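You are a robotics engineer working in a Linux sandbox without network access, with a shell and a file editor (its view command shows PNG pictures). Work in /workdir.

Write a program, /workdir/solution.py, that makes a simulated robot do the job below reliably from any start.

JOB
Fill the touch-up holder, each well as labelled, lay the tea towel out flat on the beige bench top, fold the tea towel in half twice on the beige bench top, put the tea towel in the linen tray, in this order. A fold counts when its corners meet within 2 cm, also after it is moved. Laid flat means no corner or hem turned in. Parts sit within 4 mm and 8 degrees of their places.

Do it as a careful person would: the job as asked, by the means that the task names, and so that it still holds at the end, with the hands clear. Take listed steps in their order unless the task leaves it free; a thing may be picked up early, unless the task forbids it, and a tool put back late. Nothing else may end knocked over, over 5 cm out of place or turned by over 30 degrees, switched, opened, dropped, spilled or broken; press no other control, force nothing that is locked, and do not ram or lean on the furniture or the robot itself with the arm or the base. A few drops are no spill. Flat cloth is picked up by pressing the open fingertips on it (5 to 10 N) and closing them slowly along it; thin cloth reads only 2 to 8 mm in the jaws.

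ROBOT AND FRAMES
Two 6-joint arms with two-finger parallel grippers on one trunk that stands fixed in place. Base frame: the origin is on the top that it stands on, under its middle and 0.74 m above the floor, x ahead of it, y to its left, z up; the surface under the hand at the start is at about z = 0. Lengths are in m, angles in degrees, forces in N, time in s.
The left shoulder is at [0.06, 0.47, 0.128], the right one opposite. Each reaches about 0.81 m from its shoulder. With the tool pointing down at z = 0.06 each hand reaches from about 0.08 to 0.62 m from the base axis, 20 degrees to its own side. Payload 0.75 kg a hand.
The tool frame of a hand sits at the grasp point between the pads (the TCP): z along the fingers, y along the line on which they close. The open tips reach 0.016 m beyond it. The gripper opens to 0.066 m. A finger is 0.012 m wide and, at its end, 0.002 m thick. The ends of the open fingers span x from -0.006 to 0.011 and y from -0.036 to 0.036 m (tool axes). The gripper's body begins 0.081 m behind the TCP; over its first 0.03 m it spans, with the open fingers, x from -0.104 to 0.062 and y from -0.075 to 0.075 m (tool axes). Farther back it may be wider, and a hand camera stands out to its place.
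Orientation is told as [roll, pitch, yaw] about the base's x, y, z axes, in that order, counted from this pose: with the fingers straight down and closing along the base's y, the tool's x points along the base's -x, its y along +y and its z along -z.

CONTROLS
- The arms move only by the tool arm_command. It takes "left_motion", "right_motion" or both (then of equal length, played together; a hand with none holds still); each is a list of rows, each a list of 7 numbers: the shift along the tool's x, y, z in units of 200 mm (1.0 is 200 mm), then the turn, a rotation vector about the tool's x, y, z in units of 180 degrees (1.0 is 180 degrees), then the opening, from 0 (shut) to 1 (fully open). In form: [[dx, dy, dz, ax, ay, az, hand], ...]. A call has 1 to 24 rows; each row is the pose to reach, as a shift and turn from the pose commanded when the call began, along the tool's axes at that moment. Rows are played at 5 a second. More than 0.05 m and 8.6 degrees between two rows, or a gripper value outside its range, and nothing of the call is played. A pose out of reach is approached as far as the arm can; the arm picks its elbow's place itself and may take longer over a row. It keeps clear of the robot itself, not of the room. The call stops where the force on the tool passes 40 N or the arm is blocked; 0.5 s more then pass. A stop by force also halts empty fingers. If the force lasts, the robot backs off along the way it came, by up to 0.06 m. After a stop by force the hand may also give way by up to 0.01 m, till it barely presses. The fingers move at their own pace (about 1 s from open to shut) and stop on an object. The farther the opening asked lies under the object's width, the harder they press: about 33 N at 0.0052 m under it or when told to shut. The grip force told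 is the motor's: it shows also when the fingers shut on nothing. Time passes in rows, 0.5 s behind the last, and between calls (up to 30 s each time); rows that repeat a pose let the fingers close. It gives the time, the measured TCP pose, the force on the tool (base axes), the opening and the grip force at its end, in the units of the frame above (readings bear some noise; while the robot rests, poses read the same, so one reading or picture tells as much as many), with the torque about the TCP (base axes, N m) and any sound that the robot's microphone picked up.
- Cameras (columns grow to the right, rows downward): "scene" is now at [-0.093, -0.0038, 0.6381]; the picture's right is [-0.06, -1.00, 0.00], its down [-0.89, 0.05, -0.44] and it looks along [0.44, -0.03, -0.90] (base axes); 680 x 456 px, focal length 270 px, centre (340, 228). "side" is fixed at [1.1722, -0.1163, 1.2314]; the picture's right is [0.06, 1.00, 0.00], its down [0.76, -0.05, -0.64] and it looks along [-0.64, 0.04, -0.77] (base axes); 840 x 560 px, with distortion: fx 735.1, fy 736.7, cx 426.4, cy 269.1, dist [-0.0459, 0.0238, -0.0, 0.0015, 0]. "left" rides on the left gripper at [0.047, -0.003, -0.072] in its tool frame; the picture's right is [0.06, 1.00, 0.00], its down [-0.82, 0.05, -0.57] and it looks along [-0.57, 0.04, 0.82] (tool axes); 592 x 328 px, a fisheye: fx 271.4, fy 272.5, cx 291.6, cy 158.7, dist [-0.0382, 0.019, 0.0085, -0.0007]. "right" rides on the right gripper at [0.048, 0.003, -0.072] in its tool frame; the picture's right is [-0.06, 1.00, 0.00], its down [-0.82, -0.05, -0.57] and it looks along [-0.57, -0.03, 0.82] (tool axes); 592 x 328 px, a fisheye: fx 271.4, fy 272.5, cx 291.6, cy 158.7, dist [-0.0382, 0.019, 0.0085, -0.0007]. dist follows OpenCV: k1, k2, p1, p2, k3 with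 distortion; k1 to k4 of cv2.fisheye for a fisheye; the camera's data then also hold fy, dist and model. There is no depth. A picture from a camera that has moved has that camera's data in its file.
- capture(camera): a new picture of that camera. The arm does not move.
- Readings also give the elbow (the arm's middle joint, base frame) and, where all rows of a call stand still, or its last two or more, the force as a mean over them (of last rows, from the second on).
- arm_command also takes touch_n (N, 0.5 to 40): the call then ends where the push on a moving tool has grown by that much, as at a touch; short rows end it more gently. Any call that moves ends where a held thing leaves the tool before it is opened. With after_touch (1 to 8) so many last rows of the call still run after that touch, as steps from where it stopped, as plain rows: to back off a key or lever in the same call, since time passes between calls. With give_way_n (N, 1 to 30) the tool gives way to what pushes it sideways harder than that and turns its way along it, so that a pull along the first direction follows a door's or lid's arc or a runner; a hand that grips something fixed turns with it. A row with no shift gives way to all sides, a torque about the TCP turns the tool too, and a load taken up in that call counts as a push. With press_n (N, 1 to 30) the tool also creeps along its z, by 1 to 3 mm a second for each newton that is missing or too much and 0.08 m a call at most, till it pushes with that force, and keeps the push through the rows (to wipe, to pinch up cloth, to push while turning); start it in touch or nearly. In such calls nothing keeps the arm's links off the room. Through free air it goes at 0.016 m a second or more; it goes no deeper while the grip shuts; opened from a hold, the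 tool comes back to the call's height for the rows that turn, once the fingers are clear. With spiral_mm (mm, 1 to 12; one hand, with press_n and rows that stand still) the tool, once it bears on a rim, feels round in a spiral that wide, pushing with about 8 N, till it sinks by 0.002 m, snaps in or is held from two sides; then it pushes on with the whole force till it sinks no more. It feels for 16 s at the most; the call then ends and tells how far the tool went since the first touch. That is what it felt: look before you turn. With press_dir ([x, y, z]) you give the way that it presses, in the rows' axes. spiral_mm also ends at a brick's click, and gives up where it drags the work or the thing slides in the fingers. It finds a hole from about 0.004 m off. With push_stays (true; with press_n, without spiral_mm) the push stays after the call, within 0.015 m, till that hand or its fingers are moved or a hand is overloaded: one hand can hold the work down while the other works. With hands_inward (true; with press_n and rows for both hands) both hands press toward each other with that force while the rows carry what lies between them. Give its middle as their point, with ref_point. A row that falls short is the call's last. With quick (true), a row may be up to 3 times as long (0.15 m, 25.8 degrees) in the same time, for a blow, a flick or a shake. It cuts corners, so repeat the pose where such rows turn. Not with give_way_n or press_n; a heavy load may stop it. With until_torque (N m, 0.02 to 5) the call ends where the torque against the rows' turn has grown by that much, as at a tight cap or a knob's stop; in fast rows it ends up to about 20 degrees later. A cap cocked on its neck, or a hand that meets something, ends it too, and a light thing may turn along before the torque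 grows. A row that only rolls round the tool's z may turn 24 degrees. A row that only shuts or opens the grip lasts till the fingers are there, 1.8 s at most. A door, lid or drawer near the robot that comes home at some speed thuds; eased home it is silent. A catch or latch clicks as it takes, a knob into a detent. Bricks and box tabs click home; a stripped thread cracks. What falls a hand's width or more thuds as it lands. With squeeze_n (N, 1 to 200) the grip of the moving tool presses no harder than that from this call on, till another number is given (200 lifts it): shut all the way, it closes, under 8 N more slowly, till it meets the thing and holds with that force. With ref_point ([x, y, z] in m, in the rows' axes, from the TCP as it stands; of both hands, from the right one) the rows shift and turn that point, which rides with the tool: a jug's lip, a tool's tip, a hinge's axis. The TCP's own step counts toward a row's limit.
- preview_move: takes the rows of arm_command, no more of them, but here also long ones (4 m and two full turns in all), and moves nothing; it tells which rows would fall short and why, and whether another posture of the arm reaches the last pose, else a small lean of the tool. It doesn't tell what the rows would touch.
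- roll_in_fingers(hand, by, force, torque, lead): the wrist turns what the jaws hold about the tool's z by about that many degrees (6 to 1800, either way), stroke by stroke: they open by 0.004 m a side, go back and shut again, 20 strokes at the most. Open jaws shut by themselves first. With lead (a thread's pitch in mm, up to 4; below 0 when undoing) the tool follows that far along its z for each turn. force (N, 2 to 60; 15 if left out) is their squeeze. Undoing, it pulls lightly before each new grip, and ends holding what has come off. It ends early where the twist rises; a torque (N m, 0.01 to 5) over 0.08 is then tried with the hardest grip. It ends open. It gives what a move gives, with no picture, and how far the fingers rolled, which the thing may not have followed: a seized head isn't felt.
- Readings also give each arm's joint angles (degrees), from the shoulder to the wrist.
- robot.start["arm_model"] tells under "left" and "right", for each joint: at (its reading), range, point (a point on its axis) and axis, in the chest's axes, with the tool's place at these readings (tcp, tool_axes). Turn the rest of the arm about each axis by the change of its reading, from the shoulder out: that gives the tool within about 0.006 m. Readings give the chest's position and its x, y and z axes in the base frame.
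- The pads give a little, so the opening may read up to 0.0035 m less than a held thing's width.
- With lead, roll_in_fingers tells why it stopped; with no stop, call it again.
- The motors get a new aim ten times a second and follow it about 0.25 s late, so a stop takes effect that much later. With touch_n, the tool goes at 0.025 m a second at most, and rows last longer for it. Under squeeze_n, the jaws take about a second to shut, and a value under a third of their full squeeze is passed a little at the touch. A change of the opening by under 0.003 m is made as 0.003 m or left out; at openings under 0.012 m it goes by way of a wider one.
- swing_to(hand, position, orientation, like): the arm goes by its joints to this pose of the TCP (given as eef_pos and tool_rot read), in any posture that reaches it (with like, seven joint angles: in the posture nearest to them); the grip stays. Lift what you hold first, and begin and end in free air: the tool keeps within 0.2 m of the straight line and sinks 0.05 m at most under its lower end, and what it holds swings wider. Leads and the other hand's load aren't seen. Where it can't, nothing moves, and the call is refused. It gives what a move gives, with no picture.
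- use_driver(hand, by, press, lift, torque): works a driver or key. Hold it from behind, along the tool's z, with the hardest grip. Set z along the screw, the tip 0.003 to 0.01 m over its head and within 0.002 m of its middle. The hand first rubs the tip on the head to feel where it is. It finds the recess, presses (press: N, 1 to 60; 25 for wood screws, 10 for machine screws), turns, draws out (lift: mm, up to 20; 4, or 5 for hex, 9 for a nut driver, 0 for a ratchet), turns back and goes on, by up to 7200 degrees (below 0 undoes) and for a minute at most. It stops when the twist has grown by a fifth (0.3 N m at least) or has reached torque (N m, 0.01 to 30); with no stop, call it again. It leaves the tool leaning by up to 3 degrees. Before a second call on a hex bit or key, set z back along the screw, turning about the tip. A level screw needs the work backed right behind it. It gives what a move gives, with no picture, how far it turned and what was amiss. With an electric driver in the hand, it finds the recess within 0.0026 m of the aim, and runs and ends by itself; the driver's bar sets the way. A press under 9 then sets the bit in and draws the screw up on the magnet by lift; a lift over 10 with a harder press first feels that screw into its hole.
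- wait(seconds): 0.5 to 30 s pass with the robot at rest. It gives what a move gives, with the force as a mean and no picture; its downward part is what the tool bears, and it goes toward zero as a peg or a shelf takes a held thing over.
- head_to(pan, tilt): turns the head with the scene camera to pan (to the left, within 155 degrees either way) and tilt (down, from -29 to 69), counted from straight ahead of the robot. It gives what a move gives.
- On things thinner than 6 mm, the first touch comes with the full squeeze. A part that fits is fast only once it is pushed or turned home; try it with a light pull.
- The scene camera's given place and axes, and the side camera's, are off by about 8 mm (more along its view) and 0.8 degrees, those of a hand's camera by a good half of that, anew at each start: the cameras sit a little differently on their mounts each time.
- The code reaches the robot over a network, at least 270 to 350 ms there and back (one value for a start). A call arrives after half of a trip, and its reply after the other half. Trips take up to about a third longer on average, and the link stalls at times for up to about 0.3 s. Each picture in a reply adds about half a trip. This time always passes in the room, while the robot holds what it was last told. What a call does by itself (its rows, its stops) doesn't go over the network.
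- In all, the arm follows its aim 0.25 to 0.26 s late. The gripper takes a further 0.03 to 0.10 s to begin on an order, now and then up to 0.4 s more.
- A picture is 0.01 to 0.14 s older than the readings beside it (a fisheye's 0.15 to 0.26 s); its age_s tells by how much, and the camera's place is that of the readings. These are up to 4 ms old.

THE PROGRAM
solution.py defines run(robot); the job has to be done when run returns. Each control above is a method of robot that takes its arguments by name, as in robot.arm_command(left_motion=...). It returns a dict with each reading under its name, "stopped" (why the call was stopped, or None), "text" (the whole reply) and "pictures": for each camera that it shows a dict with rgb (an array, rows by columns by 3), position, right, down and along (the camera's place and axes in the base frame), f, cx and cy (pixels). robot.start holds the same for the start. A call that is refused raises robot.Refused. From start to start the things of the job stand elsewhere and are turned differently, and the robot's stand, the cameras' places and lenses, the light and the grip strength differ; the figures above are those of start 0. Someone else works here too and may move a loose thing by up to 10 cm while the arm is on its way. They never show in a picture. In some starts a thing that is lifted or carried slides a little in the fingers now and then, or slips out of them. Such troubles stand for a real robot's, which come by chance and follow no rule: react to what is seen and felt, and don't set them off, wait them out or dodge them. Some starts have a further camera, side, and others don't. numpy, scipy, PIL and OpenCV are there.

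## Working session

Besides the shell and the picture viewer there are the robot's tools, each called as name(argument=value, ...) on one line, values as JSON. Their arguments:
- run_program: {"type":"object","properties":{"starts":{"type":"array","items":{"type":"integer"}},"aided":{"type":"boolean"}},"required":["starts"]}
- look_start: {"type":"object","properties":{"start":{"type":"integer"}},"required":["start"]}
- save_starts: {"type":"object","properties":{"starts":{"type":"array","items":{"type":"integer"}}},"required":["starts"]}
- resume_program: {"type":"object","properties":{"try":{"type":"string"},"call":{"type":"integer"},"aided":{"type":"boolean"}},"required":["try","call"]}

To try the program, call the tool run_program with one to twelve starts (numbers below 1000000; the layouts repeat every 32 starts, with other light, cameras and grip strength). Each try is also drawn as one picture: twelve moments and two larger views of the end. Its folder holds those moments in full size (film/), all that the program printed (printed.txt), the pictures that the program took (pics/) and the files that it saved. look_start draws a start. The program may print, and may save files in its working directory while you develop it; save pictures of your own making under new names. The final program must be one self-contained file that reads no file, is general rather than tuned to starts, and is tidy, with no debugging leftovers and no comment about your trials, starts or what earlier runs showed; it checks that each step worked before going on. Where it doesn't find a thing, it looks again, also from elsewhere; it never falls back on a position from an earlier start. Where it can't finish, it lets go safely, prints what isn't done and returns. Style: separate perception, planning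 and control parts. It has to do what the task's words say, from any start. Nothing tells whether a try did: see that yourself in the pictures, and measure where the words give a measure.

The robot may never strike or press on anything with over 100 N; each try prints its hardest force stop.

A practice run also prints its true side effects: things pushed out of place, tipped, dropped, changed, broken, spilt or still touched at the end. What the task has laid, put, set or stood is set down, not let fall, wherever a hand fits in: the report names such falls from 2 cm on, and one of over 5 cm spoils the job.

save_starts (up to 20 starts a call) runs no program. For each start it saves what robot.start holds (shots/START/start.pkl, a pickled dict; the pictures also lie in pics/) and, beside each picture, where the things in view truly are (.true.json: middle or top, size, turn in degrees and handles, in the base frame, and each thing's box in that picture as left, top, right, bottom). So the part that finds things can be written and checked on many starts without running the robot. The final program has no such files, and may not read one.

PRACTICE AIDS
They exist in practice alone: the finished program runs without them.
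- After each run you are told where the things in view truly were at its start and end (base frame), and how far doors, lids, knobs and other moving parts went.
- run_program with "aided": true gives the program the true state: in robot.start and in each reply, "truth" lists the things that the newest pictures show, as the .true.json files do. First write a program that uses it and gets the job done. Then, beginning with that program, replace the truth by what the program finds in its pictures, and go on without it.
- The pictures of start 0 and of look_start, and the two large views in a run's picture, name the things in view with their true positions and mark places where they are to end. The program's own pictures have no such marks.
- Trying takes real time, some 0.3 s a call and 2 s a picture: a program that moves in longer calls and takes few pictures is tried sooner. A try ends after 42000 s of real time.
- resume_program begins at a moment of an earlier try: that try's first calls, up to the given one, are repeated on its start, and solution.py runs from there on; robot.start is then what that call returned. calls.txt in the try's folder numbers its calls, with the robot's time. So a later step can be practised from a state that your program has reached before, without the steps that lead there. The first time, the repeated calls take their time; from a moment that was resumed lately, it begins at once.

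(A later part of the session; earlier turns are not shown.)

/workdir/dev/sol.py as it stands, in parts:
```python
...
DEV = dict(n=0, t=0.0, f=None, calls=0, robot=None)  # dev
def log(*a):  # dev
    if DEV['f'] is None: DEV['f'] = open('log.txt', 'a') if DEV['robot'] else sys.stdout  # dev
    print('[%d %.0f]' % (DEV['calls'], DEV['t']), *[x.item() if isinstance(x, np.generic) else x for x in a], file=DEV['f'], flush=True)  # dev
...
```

```bash
cd /workdir && cat exp/cap.py && cat dev/tl.py && cat build.py && wc -l src/*.py
```

```text
DEV.update(cap=1150, lenient=True)
_run=run
def run(robot):
    global SECOND_FOLD
    SECOND_FOLD=SECOND_FOLD._replace(gap=[0.046,0.054][int(abs(robot.start['left_eef_pos'][0])*10000)%2])
    try: _run(robot)
    except Exception:
        import traceback; log('CRASH',traceback.format_exc()); raise
import sys,re,glob
for d in sorted(glob.glob('/workdir/runs/'+sys.argv[1])):
    out=[]
    for l in open(d+'/log.txt'):
        m=re.match(r'\[(\d+) (\d+)\] +(.*)',l)
        if not m: continue
        c,t,s=m.groups()
        if s.startswith('FILLED'): out.append('F@'+t)
        elif s.startswith('STEP'): out.append('\n   [%s %s] f%s open %s:'%(c,t,s.split()[2],(re.findall(r'open ([\d.]+)',s)+['?'])[0]))
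        elif s.startswith('TAKE') and 'Pinch' in s: out.append('%s%s%.1f'%('T' if 'press=6' in s or '7.5' in s or '0.044' in s else 'E',s.split()[1][0],float(re.search(r'\) gap ([\d.e-]+)',s)[1])*1000))
        elif s.startswith('CAUGHT'): out.append('C'+re.search(r'span ([\d.]+)',s)[1][1:])
        elif s.startswith('MISSED'): out.append('miss')
        elif s.startswith('TROUBLE'): out.append('!'+s[8:50])
        elif s.startswith('down TRUE') or s=='down': out.append('diag')
        elif s.startswith('hems'): out.append('H'+','.join(re.findall(r'\(-?[\d.]+, (-?1),',s)))
        elif s.startswith('laid'): out.append('laid')
        elif s.startswith('short'): out.append(re.sub(r'[ .]+',' ',s[6:]).replace(' angles ',''))
        elif s.startswith('smoothed'): out.append('smooth')
        elif s.startswith('SHUT'): out.append(s)
        elif s.startswith(('strip','packet')): out.append(s.split()[0]+' '+re.search(r'01 .* 13 \d+',s)[0] if 'TRUE' in s else s)
        elif s.startswith(('DONE','CRASH')): out.append(s+'@'+t)
    print(d.split('/')[-1],' '.join(out))
import sys,glob,re
mode=sys.argv[1] if len(sys.argv)>1 else 'dev'
txt=''.join(open(f).read() for f in sorted(glob.glob('/workdir/src/*.py')))
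if mode=='release':
    txt=''.join(l for l in txt.splitlines(True) if not l.rstrip().endswith('# dev'))
    open('/workdir/solution.py','w').write(txt)
else:
    open('/workdir/dev/sol.py','w').write(txt)
    if mode!='lib':
        if len(sys.argv)>2: txt+='\n\n'+open(sys.argv[2]).read()
        open('/workdir/solution.py','w').write(txt)
compile(txt,'solution.py','exec')
print('built',mode,len(txt.splitlines()),'lines')
    34 src/00_head.py
   253 src/10_geometry.py
   228 src/20_see_base.py
   153 src/21_see_holder.py
   252 src/22_see_containers.py
   296 src/23_see_towel.py
   199 src/30_plan.py
   340 src/31_plan_towel.py
   207 src/40_control.py
   210 src/41_control_cloth.py
    91 src/50_setup.py
   340 src/51_fill.py
   547 src/52_towel.py
  3150 total
```

```bash
cd /workdir && cat src/52_towel.py
```

```text
# ======================================================================================
# The job: keeping the towel and the tray in sight
# ======================================================================================

STRIP_SIZE = np.array([0.440, 0.146])
PACKET_SIZE = np.array([0.220, 0.152])
FOLD_PRESS = 7
TIP_DISTANCE = 0.2
LEFTWARD, FORWARD = np.array([0.0, 1.0]), np.array([1.0, 0.0])
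def corners(): return np.array(DEV.get('truth', {}).get('tea towel', {}).get('own_corners', np.zeros((4, 3))))  # dev
def tell(name):  # dev
    if 'truth' not in DEV or 'tea towel' not in DEV['truth']: return log(name)  # dev
    c = corners(); D = length(c[:, None] - c) * 1000; t = DEV['truth']['tea towel']  # dev
    log(name, 'TRUE', (c * 1000).round().astype(int).tolist(), '01 %.0f 32 %.0f 03 %.0f 12 %.0f 02 %.0f 13 %.0f' % (D[0, 1], D[3, 2], D[0, 3], D[1, 2], D[0, 2], D[1, 3]), 'open', t['lies_open'], 'top', t['top_z'])  # dev
def off(p): c = corners(); i = length(c[:, :2] - p[:2]).argmin(); return 'corner %d off %s z %.0f' % (i, ((p[:2] - c[i, :2]) * 1000).round(), c[i, 2] * 1000)  # dev
def side_shot(rig, name):  # dev
    if 'truth' not in DEV or DEV.get('noside'): return  # dev
    try: show(name + '_side', rig.capture('side').rgb[60:500, 130:680])  # dev
    except Trouble: DEV['noside'] = True; rig.capture('scene')  # dev
    tell(name)  # dev


class Watch:
    """Takes the pictures in which the towel and the tray are found."""

    BENCH = Chart((0.0, -0.72), (0.66, 0.52), 0.002)

    def __init__(self, rig, stock, hands):
        self.rig, self.stock, self.hands = rig, stock, hands
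        self.tray_error = np.zeros(3)

    def without_holder(self, view):
        block(view, holder_parts(self.stock.holder), margin=4)
        self.stock.hide_seated(view)
        return view

    def survey(self):
        """The towel from the head camera, after noting where the holder and the tray now are."""
        for pan in (0.0, -12.0, 12.0):
            if pan:
                self.rig.call("head_to", pan=pan, tilt=HEAD_TILT_DEGREES)
            view = self.rig.overview(bare_bench=False)
            self.stock.survey(view)
            self.note_tray(view)
            cloth = Cloth(self.without_holder(view), self.BENCH)
            dump('survey', dict(view=view_state(view), colour=view.colour.astype(np.float16), truth=corners()))  # dev
            if self.hands.room and cloth.area > 0.01:
                return cloth
        raise Trouble("the towel or the tray was not found")

    def note_tray(self, view):
        tray = find_tray(view, self.stock.bench)
        if tray is not None:
            self.set_tray(moved(tray, -self.tray_error))

    def set_tray(self, tray):
        self.hands.room = Room(self.stock.arms, self.stock.holder, tray, self.stock.bench[0])

    def measure_tray(self, arm):
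        """Finds the tray with a hand's camera, which is more exact than the head's."""
        rough = self.hands.room.tray
        view = self.view_from(arm, at(rough.p, TRAY_HEIGHT), heading(rough.R[:, 1]), 0.36)
        tray = find_tray(view, self.stock.bench, rough.p[:2], 0.03)
        if tray is not None:
            log('  tray by hand', ((tray.p - rough.p) * 1000).round(), 'true', DEV.get('truth', {}).get('tray', {}).get('top'), tray.p)  # dev
            self.tray_error = self.tray_error + rough.p - tray.p
            self.set_tray(tray)

    def view_from(self, arm, point, yaw, distance):
        """A picture of a point from above, with the hand at a yaw or half a turn from it."""
        pose = plan_look(arm.kinematics, self.hands.room, point, yaw, distance)
        if pose is None:
            raise Trouble(f"the {arm.side} hand cannot get a view")
        self.hands.go_to(arm, pose, FULL_GAP)
        return self.view_here(arm)

    def view_here(self, arm):
        return self.without_holder(self.rig.look(arm, bare_bench=False))

    def tip_closely(self, arm, tip, yaw):
        """A tip of the towel as a hand's camera shows it."""
        view = self.view_from(arm, at(tip.p, 0.0), yaw, TIP_DISTANCE)
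        cloth = Cloth(view, Chart.around(tip.p, 0.1, 0.001))
        seen = cloth.tip_near(tip.p, -tip.inward, 0.035) or cloth.tip_near(tip.p, -tip.inward, 0.06)
        show('tip_' + arm.side, draw_cloth(cloth, [seen] if seen else [], marks=[tip.p] + list(corners())))  # dev
        if seen is None or seen.angle > 2.9:
            raise Trouble("the towel's corner is not where it was")
        log('  tip', arm.side, seen.p, 'angle %.0f' % np.degrees(seen.angle), off(seen.p), 'head', off(tip.p))  # dev
        return seen

    def drape_from(self, arm, top, height, aside, pause):
        self.hands.go_to(arm, plan_level_look(arm.kinematics, self.hands.room, at(top, height), aside), FULL_GAP)
        if pause:
            self.rig.call("wait", seconds=pause)
        drape = Drape(self.without_holder(self.rig.glance(arm, bare_bench=False)), top)
        if not len(drape.rays):
            raise Trouble("the hanging towel does not show")
        return drape

    def dangle(self, arm, top):
        """The lowest corner of the towel under a point once it has stopped swinging, seen from its height; or None."""
        def plausible(dangle):
            return length((dangle.tip - top)[:2]) < 0.13 and 0.15 < top[2] - dangle.tip[2] < 0.54

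        height, drapes, found = 0.22, [], []
        for count, aside in enumerate((-0.06, 0.06, -0.04, 0.02, -0.09, 0.09)):
            drape = self.drape_from(arm, top, height, aside, pause=0 if count else 4)
            log('   drape eye', drape.eye, 'height %.3f true %.3f' % (drape.height(), corners()[:, 2].min()))  # dev
            if -0.016 < drape.height() - drape.eye[2] < 0.036:
                found += filter(plausible, (lowest_corner(other, drape) for other in drapes
                                            if length((other.eye - drape.eye)[:2]) > 0.055))
                drapes.append(drape)
            best = min(found, key=lambda dangle: dangle.doubt, default=None)
            if best and best.doubt < 0.004 + 0.004 * count:
                log('  LOWEST', best.tip, 'doubt %.0f' % (best.doubt * 1000), 'slant', ((best.middle - best.tip) * 1000).round(), 'true', (min(corners() - best.tip, key=length) * 1000).round(), 'heights', corners()[:, 2])  # dev
                return best
            height = np.clip(height + min(each.height() for each in [drape] + drapes) - drape.eye[2] - 0.01, 0.17, 0.54)
        return None

    def corners_of(self, slab):
        """The corners of the open towel, in the slab's order, as the hand on that side sees them; blunt if missing."""
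        tips = {}
        for arm, end in zip(self.rig.arms, (1, -1)):
            inward = -end * slab.along
            view = self.view_from(arm, at(slab.place(end, 0) + 0.05 * inward, 0.0), heading(inward), 0.25)
            for side in (1, -1):
                place = slab.place(end, side)
                cloth = Cloth(view, Chart.around(place, 0.1, 0.001))
                diagonal = unit(inward - side * left_of(slab.along))
                tips[end, side] = cloth.corner_near(place, diagonal) or Tip(place, diagonal, np.pi)
                tip = tips[end, side]  # dev
                show('corner%d%d' % (end, side), draw_cloth(cloth, [tip], marks=corners())); log('  corner', end, side, off(tip.p), 'angle %.0f' % np.degrees(tip.angle))  # dev
        return [tips[shares] for shares in CORNER_SHARES]

    def from_above(self, arm, slab, distance, z):
        """A folded piece in one picture of a hand's camera."""
        view = self.view_from(arm, at(slab.centre, z), heading(left_of(slab.along)), distance)
        dump('above', dict(view=view_state(view), colour=view.colour.astype(np.float16), z=z, slab=tuple(slab), truth=corners()))  # dev
        return Cloth(view, Chart.around(slab.centre, slab.size[0] / 2 + 0.05, 0.001), z)

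    def line_at(self, arm, place, inward):
        """Where the plaid's white line nearest to a place meets the hem under a hovering hand, if it shows."""
        cloth = Cloth(self.view_here(arm), Chart.around(place, 0.08, 0.0005))
        found = cloth.line_at_hem(place, inward)
        show('line_' + arm.side, draw_cloth(cloth, marks=[place] + ([] if found is None else [found])))  # dev
        log('  line', arm.side, None if found is None else (np.array([(found - place) @ left_of(inward), (found - place) @ inward]) * 1000).round(1))  # dev
        if cloth.distance_to(np.array([place + 0.02 * inward]))[0] > 0.005:
            raise Trouble("the towel is not where it was")
        return found if found is not None and length(found - place) < 0.02 else place

    def beside_line(self, arm, inward):
        """How far left of the nearest white line the middle of two pressing fingertips is, looking inward; or None."""
        tip = arm.tip
        cloth = Cloth(self.view_here(arm), Chart.around(tip[:2], 0.07, 0.0005), tip[2])
        found = cloth.white_line(tip[:2], inward, (-0.01, 0.04))
        show('astride_' + arm.side, draw_cloth(cloth, marks=[tip] + ([found[0], found[0] + 0.04 * found[1]] if found else []))); dump('astride', dict(view=view_state(DEV['view']), colour=DEV['view'].colour.astype(np.float16), tip=tip, inward=inward, truth=corners()))  # dev
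        return found and (tip[:2] - found[0]) @ left_of(found[1])

    def halves_differ(self, arm, inward):
        """By how much the towel reaches farther to one side of a pinch in a short hem than to the other."""
        cloth = Cloth(self.view_here(arm), Chart.around(arm.tip[:2], 0.18, 0.0015))
        reaches = [cloth.reach(arm.tip[:2], side * left_of(inward), inward) for side in (1, -1)]
        show('halves_' + arm.side, draw_cloth(cloth, marks=[arm.tip, *corners()])); log('  HALVES', arm.side, reaches); dump('halves', dict(view=view_state(DEV['view']), colour=DEV['view'].colour.astype(np.float16), tip=arm.tip, inward=inward, truth=corners()))  # dev
        return 0.0 if None in reaches else abs(reaches[0] - reaches[1])


# ======================================================================================
# The job: laying the towel flat
# ======================================================================================

Pinch = namedtuple("Pinch", "inset gap press")


class Spreading:
    """Opens the crumpled towel and lays it out by a long hem."""

    EAR_PINCHES = [Pinch(0.030, 0.050, 7), Pinch(0.036, 0.058, 8), Pinch(0.042, 0.064, 9)]
    CORNER_PINCHES = [Pinch(0.035, 0.050, 6), Pinch(0.039, 0.058, 7.5), Pinch(0.044, 0.064, 9)]

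    def __init__(self, rig, hands, watch):
        self.rig, self.hands, self.watch = rig, hands, watch
        self.openings = self.lays = 0

    def advance(self, cloth, hems):
        """Lays the towel out anew by the best of these hems while that still helps, or else opens it up."""
        hems = sorted(filter(self.can_take, hems), key=lambda hem: hem.fault - 0.04 * hem.far)
        log('  hems', [(round(h.fault, 3), 1 if h.far else -1, off(h.left.p), off(h.right.p)) for h in hems])  # dev
        if hems and self.lays < (7 if cloth.area > 0.095 else 3):
            self.lays += 1
            self.lay_out(hems[0])
        else:
            self.lays = 0
            self.open_up(cloth)

    def lay_out(self, hem):
        """Takes a long hem by its corners, lifts it till the towel hangs free, and lays that down."""
        hands = self.hands
        for arm, tip in zip(self.rig.arms, (hem.left, hem.right)):
            self.take(arm, tip, exactly=True)
        hands.carry_pair(plan_hem_lift(hands.room, hands.both(), hem.far), speed=0.15, rest=2)
        hands.pull_taut(0.005, 0.42, ease=0.005)
        side_shot(self.rig, 'hem')  # dev
        self.draw_onto_bench(np.array([0.2, hands.room.lane]))

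    def draw_onto_bench(self, end):
        hands = self.hands
        hands.carry_pair(plan_overhang(hands.room, hands.both()), speed=0.15, rest=3)
        side_shot(self.rig, 'out')  # dev
        hands.lay(dict(zip(self.rig.arms, plan_draw(hands.room, hands.both(), end))))
        side_shot(self.rig, 'laid')  # dev
        hands.let_go(self.rig.arms)

    # Taking hold

    def pinch_pose(self, arm, tip, pinch, exactly):
        """Exactly: closing along the corner's middle line, which leaves it flat; else across the tip."""
        across, slack = (tip.inward, 30) if exactly else (left_of(tip.inward), 90)
        spot = at(tip.p + pinch.inset * tip.inward, 0.0)
        return plan_pinch(arm.kinematics, self.hands.room, spot, across, pinch.gap, slack,
                          self.hands.hand(self.rig.other(arm)))

    def can_take(self, hem):
        return all(self.pinch_pose(arm, tip, self.CORNER_PINCHES[0], True)
                   for arm, tip in zip(self.rig.arms, (hem.left, hem.right)))

    def take(self, arm, tip, exactly):
        """Pinches the towel at a tip, deeper and harder at each try."""
        hands = self.hands
        for pinch in self.CORNER_PINCHES if exactly else self.EAR_PINCHES:
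            pose = self.pinch_pose(arm, tip, pinch, exactly)
            if pose and plan_look(arm.kinematics, hands.room, at(tip.p, 0.0), yaw_of(pose.R), TIP_DISTANCE):
                tip = self.watch.tip_closely(arm, tip, yaw_of(pose.R))
                pose = self.pinch_pose(arm, tip, pinch, exactly)
            if pose is None:
                raise Trouble("the towel's corner is out of reach")
            hands.go_to(arm, moved(pose, HOVER * UP), pinch.gap)
            hands.touch(arm, pose)
            if exactly:
                hands.level(arm, pinch.press)
            hands.shut([arm], pinch.press)
            hands.rise([arm], 0.03)
            log('  TAKE', arm.side, pinch, 'gap', arm.gap, 'lean %.0f' % np.degrees(np.arccos(-pose.R[2, 2])))  # dev
            if arm.gap > EMPTY_GAP:
                return
        raise Trouble("the towel's corner could not be pinched")

    # Opening up

    def open_up(self, cloth):
        """Passes the hanging towel from hand to hand by its lowest corner, and lays it down by a diagonal."""
        hands = self.hands
        arm, tip = self.first_tip(cloth)
        self.take(arm, tip, exactly=False)
        for diagonal in (0.445, 0.425, 0.41, 0.39, 0.36):
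            span = self.take_lowest(arm)
            hands.carry_pair(plan_spread(hands.room, hands.both(), span - 0.015), speed=0.2, rest=2)
            side_shot(self.rig, 'spread')  # dev
            if span > diagonal:
                return self.draw_onto_bench(np.array([0.19, hands.room.lane + 0.02]))
            self.drop_end(arm)
            arm = self.rig.other(arm)
        raise Trouble("no two opposite corners of the towel were found")

    def first_tip(self, cloth):
        """A hand and a tip that sticks out of the heap toward the robot; another one each time."""
        middle = cloth.points.mean(axis=0)
        options = []
        for tip in sorted(cloth.tips(), key=lambda tip: 0.3 * tip.p[0] - length(tip.p - middle)):
            arms = sorted(self.rig.arms, key=lambda arm: length(tip.p - arm.kinematics.shoulder[:2]))
            options += itertools.islice(((arm, tip) for arm in arms
                                         if self.pinch_pose(arm, tip, self.EAR_PINCHES[0], False)), 1)
        if not options:
            raise Trouble("no corner of the towel is within reach")
        self.openings += 1
        return options[(self.openings - 1) % len(options) % 3]

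    def take_lowest(self, holder):
        """Lets the towel hang from one hand and takes its lowest corner with the other; returns the length between."""
        hands, taker = self.hands, self.rig.other(holder)
        hands.carry({holder: plan_hoist(hands.hand(holder))}, speed=0.2)
        for depth in (0.008, 0.016, 0.012):
            dangle = self.watch.dangle(taker, holder.tip)
            hands.check_carried([holder], None)
            side_shot(self.rig, 'hang')  # dev
            if dangle and hands.catch(taker, dangle, depth):
                side_shot(self.rig, 'caught'); log('  CAUGHT', taker.side, taker.gap, 'span %.3f' % length(holder.tip - taker.pose.p), 'corner in tool', (min(corners() - taker.pose.p, key=length) @ taker.pose.R * 1000).round(), 'holder', (length(corners() - holder.tip) * 1000).round())  # dev
                return length(holder.tip - taker.pose.p)
            log('  MISSED')  # dev
            hands.carry({holder: [tool_at(tip_of(holder.aim), holder.aim.R @ about_z(0.8))]}, speed=0.2)
        raise Trouble("the hanging towel's corner could not be taken")

    def drop_end(self, arm):
        """One of the two raised hands lets go and makes way."""
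        self.rig.grip([arm], FULL_GAP, rows=4)
        self.rig.move(arm, moved(arm.aim, at(-0.08 * arm.kinematics.mirror * LEFTWARD, 0.02)), speed=0.1)


# ======================================================================================
# The job: folding the towel and putting it in the tray
# ======================================================================================

class Folding:
    """Folds by lifting the fold's line, so that the two halves hang together, and laying them down."""

    def __init__(self, rig, hands, watch):
        self.rig, self.hands, self.watch = rig, hands, watch
        self.rumpled = False

    def plan(self, fold, *ends):
        return plan_fold([arm.kinematics for arm in self.rig.arms], self.hands.room, fold, np.array(ends))

    def press_astride(self, arm, goal, inward, offset, tolerance):
        """Presses the open fingers down at a pose, and anew till their middle is by an offset left of the white line.

        Each touch drags the line along a little, which the next one allows for.
        """
        aside, pose, lines = at(left_of(inward), 0.0), goal, []
        for allowed in tolerance * np.array([1.0, 1.0, 1.2, 1.6, np.inf]):
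            self.hands.touch(arm, pose)
            self.hands.level(arm, FOLD_PRESS)
            beside, astray = self.watch.beside_line(arm, inward), arm.tip - tip_of(goal)
            miss = astray @ aside if beside is None else beside - offset
            log('  ASTRIDE', arm.side, beside and round(beside * 1000, 1), 'want %.1f' % (offset * 1000), 'by joints', (astray @ np.column_stack([aside, at(inward, 0)]) * 1000).round(1))  # dev
            if abs(miss) < allowed:
                return
            lines.append(astray @ aside - miss)
            drag = np.clip(lines[-1] - lines[-2:][0], -0.003, 0.003)
            pose = moved(pose, (0.8 * drag - miss) * aside - 0.5 * (astray[:2] @ inward) * at(inward, 0.0))
            self.hands.rise([arm], HOVER)

    def pinch_line(self, fold, plan):
        """Pinches both ends of a fold's line together, so that the halves slide up to it squarely."""
        hands, arms, inwards = self.hands, self.rig.arms, unit(plan.ends[::-1] - plan.ends)
        for arm, pose in zip(arms, plan.pinches):
            hands.go_to(arm, moved(pose, HOVER * UP), fold.gap)
        line = [self.watch.line_at(*each) for each in zip(arms, plan.ends, inwards)]
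        offset = np.clip((plan.ends - line).mean(axis=0) @ left_of(inwards[0]), -fold.off_line, fold.off_line)
        log('  CENTRE beside line %.1f' % ((plan.ends - line).mean(axis=0) @ left_of(inwards[0]) * 1000), 'gap', fold.gap)  # dev
        for arm, pose, end, inward, side in zip(arms, plan.pinches, plan.ends, inwards, (1, -1)):
            place = self.watch.line_at(arm, end, inward) + side * offset * left_of(inward)
            self.press_astride(arm, moved(pose, at(place - end, 0.0)), inward, side * offset, fold.tolerance)
        hands.shut(arms, FOLD_PRESS, fold.lead)
        log('  SHUT', [arm.gap for arm in arms]); side_shot(self.rig, 'pinched')  # dev
        missed = any(arm.gap < least_gap for arm, least_gap in zip(arms, fold.least_gaps))
        if missed or (fold is FIRST_FOLD and max(map(self.watch.halves_differ, arms, inwards)) > 0.018):
            self.rig.grip(arms, fold.gap, rows=12, press_n=FOLD_PRESS)
            hands.rise(arms, 0.05)
            self.rumpled = True
            raise Trouble("the fold's line was not pinched evenly and through all layers")
        pinched = {arm: arm.pose for arm in arms}
        hands.rise(arms, HOVER)
        return pinched

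    def fold(self, fold, plan):
        def routes(frames):
            return {arm: [compose(frame, hold) for frame in frames] for arm, hold in holds.items()}

        hands, arms = self.hands, self.rig.arms
        pinched = self.pinch_line(fold, plan)
        middle = np.mean([tip_of(pose)[:2] for pose in pinched.values()], axis=0)
        holds = {arm: relative(Pose(at(middle, plan.base.p[2]), plan.base.R), pinched[arm]) for arm in arms}
        hands.carry(routes(plan.lift), 0.1, rest=3)
        hands.pull_taut(0.003, length(plan.ends[0] - plan.ends[1]) + 0.01)
        side_shot(self.rig, 'fold_hang'); log('   tips', [a.tip for a in arms], 'from left tip', (length(corners() - arms[0].tip) * 1000).round())  # dev
        holds = {arm: relative(plan.lift[-1], arm.aim) for arm in arms}
        hands.carry(routes(plan.overhang), 0.1, rest=3)
        side_shot(self.rig, 'fold_out'); log('   tips', [a.tip for a in arms])  # dev
        hands.lay(routes(plan.lay))
        side_shot(self.rig, 'fold_down')  # dev
        for arm in arms:
            hands.slip_off(arm, 0.03 * at(unit((arm.tip - self.rig.other(arm).tip)[:2]), 0.0))

    def turn_strip(self, slab):
        """Slides the once-folded towel to where the second fold is made, and draws it to its full length."""
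        now, goal = slab.facing(LEFTWARD - FORWARD).pose(), place_for_second_fold(self.hands.room)
        contacts = {self.rig.left: np.array([0.15, -0.02]), self.rig.right: np.array([-0.16, -0.03])}
        stretch = 0.02 + max(STRIP_SIZE[0] - slab.size[0], 0.0) / 0.31
        self.hands.slide({arm: plan_slide(arm.kinematics, now, goal, contact, stretch)
                          for arm, contact in contacts.items()}, 2)
        self.rumpled = False

    def inspect_strip(self, rough):
        """The once-folded towel's outline if its halves lie on each other, or else None."""
        cloth = self.watch.from_above(self.rig.left, rough, 0.28, 0.005)
        if cloth.area < 0.02:
            return None
        slab = cloth.slab().facing(FORWARD)
        show('strip', draw_cloth(cloth, slab=slab, marks=corners())); tell('strip'); log('  size', (slab.size * 1000).round(), 'shortfall %.0f' % (slab.shortfall * 1000), 'turn %.1f' % np.degrees(wrap(heading(slab.along), np.pi)), slab.centre)  # dev
        if DEV.get('lenient'): return slab  # dev
        return slab if (np.abs(slab.size - STRIP_SIZE) < 0.012).all() else None

    def inspect_packet(self, rough, z):
        """The twice-folded towel's outline if its layers lie on each other, or else None."""
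        cloth = self.watch.from_above(self.rig.right, rough, 0.30, z + 0.008)
        if cloth.area < 0.01:
            return None
        slab = cloth.slab().facing(FORWARD)
        show('packet', draw_cloth(cloth, slab=slab, marks=corners())); tell('packet'); log('  size', (slab.size * 1000).round(), 'shortfall %.0f' % (slab.shortfall * 1000), 'turn %.1f' % np.degrees(heading(slab.along)), slab.centre)  # dev
        if DEV.get('lenient'): return slab  # dev
        return slab if (np.abs(slab.size - PACKET_SIZE) < 0.02).all() else None

    def put_in_tray(self, slab):
        """Scoops the packet up by its fold and lays it in the tray, or first slides it to where that can be done."""
        hands, arm = self.hands, self.rig.right
        outward = -slab.along
        scoop = plan_scoop(arm.kinematics, hands.room, slab.place(-1, 0) + 0.005 * left_of(slab.along), outward)
        if scoop is None:
            goal = flat_pose((0.27 + PACKET_SIZE[0] / 2, hands.room.lane - 0.06), heading(slab.along))
            hands.slide({arm: plan_slide(arm.kinematics, slab.pose(), goal, np.zeros(2))}, 3)
            return
        self.watch.measure_tray(arm)
        hands.scoop(arm, scoop)
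        log('  scooped', arm.gap)  # dev
        if arm.gap < 0.003:
            hands.slip_off(arm)
            raise Trouble("the folded towel was not taken by all its layers")
        hold = hands.hand(arm)._replace(pose=arm.pose)
        hands.carry({arm: in_steps([arm.aim] + plan_carry(hold, hands.room.tray, outward)[0])}, 0.1, rest=3)
        side_shot(self.rig, 'carry')  # dev
        self.watch.note_tray(self.rig.overview(bare_bench=False))
        _, beyond, lay = plan_carry(hold, hands.room.tray, outward)
        hands.carry({arm: in_steps([arm.aim, beyond])}, 0.12, rest=4)
        hands.lay({arm: lay})
        side_shot(self.rig, 'in_tray')  # dev
        hands.slip_off(arm)


# ======================================================================================
# The job as a whole
# ======================================================================================

TOWEL_STEPS = ["laying the towel flat and folding it", "folding the towel again", "putting the towel in the tray"]


class TowelJob:
    """Looks how far the towel has got, takes the next step, and starts over if the folds are spoilt."""

    STEPS = 30

    def __init__(self, rig, stock):
        self.rig, self.hands = rig, ClothHands(rig)
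        self.watch = Watch(rig, stock, self.hands)
        self.spreading = Spreading(rig, self.hands, self.watch)
        self.folding = Folding(rig, self.hands, self.watch)
        self.folds = self.second_tries = 0

    def run(self):
        for _ in range(self.STEPS):
            if DEV['t'] > DEV.get('cap', 1e9) + 300 * self.folds: raise Trouble('cap')  # dev
            try:
                done = self.step(self.watch.survey())
                self.hands.park(*self.rig.arms)
                if done:
                    return
            except Trouble as trouble:
                log('TROUBLE', trouble); side_shot(self.rig, 'trouble')  # dev
                self.withdraw()
        raise Trouble("no tries are left")

    def undone(self):
        return TOWEL_STEPS[self.folds:]

    def withdraw(self):
        """Lets go of the towel and takes the hands to the sides."""
        if self.hands.room:
            with contextlib.suppress(Trouble):
                self.hands.give_up_hold()
            with contextlib.suppress(Trouble):
                self.hands.park(*self.rig.arms)

    def step(self, cloth):
        """Takes one step; true if the job is found done."""
        slab = cloth.slab()
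        show('survey', draw_cloth(cloth, cloth.tips(), slab)); tell('STEP folds %d' % self.folds); log('  head size', (slab.size * 1000).round(), 'shortfall %.0f' % (slab.shortfall * 1000), 'area %.3f' % cloth.area, slab.centre, 'lane %.3f' % self.hands.room.lane)  # dev
        if (np.abs(slab.size - [TOWEL_SIZE, STRIP_SIZE, PACKET_SIZE][self.folds]) > 0.035).any():
            self.folds = 0
            self.spreading.advance(cloth, long_hems(cloth))
        elif self.folds == 0:
            self.fold_if_flat(cloth, slab)
        elif self.folds == 1:
            self.fold_again(slab)
        else:
            return self.stow(slab)
        return False

    def fold_if_flat(self, cloth, rough):
        if rough.shortfall > 0.045 or abs(rough.along[1]) < 0.9:
            return self.spreading.advance(cloth, long_hems(cloth))
        near_left, near_right, far_right, far_left = tips = self.watch.corners_of(rough.facing(LEFTWARD))
        tell('inspect')  # dev
        ends = (near_left.p + far_left.p) / 2, (near_right.p + far_right.p) / 2
        plan = self.folding.plan(FIRST_FOLD, *ends) if lies_flat(tips) else None
        if plan is None:
            self.hands.park(*self.rig.arms)
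            hems = hem_between(near_left, near_right, rough.centre), hem_between(far_left, far_right, rough.centre)
            self.spreading.advance(cloth, [hem for hem in hems if max(hem.left.angle, hem.right.angle) < np.pi])
        else:
            self.folding.fold(FIRST_FOLD, plan)
            self.folds, self.second_tries = 1, 0

    def fold_again(self, rough):
        if self.second_tries == 3:
            self.folds = 0
            return
        if abs(rough.along[0]) < 0.97 or self.folding.rumpled:
            return self.folding.turn_strip(rough)
        self.second_tries += 1
        slab = self.folding.inspect_strip(rough)
        plan = slab and self.folding.plan(SECOND_FOLD, slab.place(0, 1), slab.place(0, -1))
        if slab is None:
            self.folds = 0
        elif plan is None:
            self.folding.turn_strip(slab)
        else:
            self.folding.fold(SECOND_FOLD, plan)
            self.folds = 2

    def stow(self, rough):
        in_tray = self.hands.room.in_tray(rough.centre)
        slab = self.folding.inspect_packet(rough, TRAY_FLOOR * in_tray)
        if slab is None or (in_tray and not self.hands.room.in_tray(slab.corners()).all()):
            self.folds = 0
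        elif in_tray:
            return True
        else:
            self.folding.put_in_tray(slab)
        return False


def run(robot):
    rig, stage = Rig(robot), None
    try:
        stage = Filling(rig, *set_up(rig))
        dump('cal', dict(arms=[(a.kinematics.joint_errors, tuple(a.mount)) for a in rig.arms], head_mount=tuple(rig.head_mount), holder=tuple(stage.stock.holder), bench=stage.stock.bench))  # dev
        stage.run()
        log('FILLED')  # dev
        stage = TowelJob(rig, stage.stock)
        stage.run()
        log('DONE'); side_shot(rig, 'end')  # dev
        print("Done: the holder is filled, and the towel lies folded twice in the tray.")
    except Trouble as trouble:
        if stage:
            stage.withdraw()
        undone = stage.undone() if stage else ["filling the holder"] + TOWEL_STEPS
        print(f"Stopped, as {trouble}. Not done: {', '.join(undone)}.")
```

```bash
cd /workdir && cat > exp/cap.py <<'EOF'
DEV.update(cap=1000, lenient=True)
_run=run
def run(robot):
    try: _run(robot)
    except Exception:
        import traceback; log('CRASH',traceback.format_exc()); raise
EOF
python3 build.py dev exp/cap.py
```

```text
built dev 3158 lines
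```

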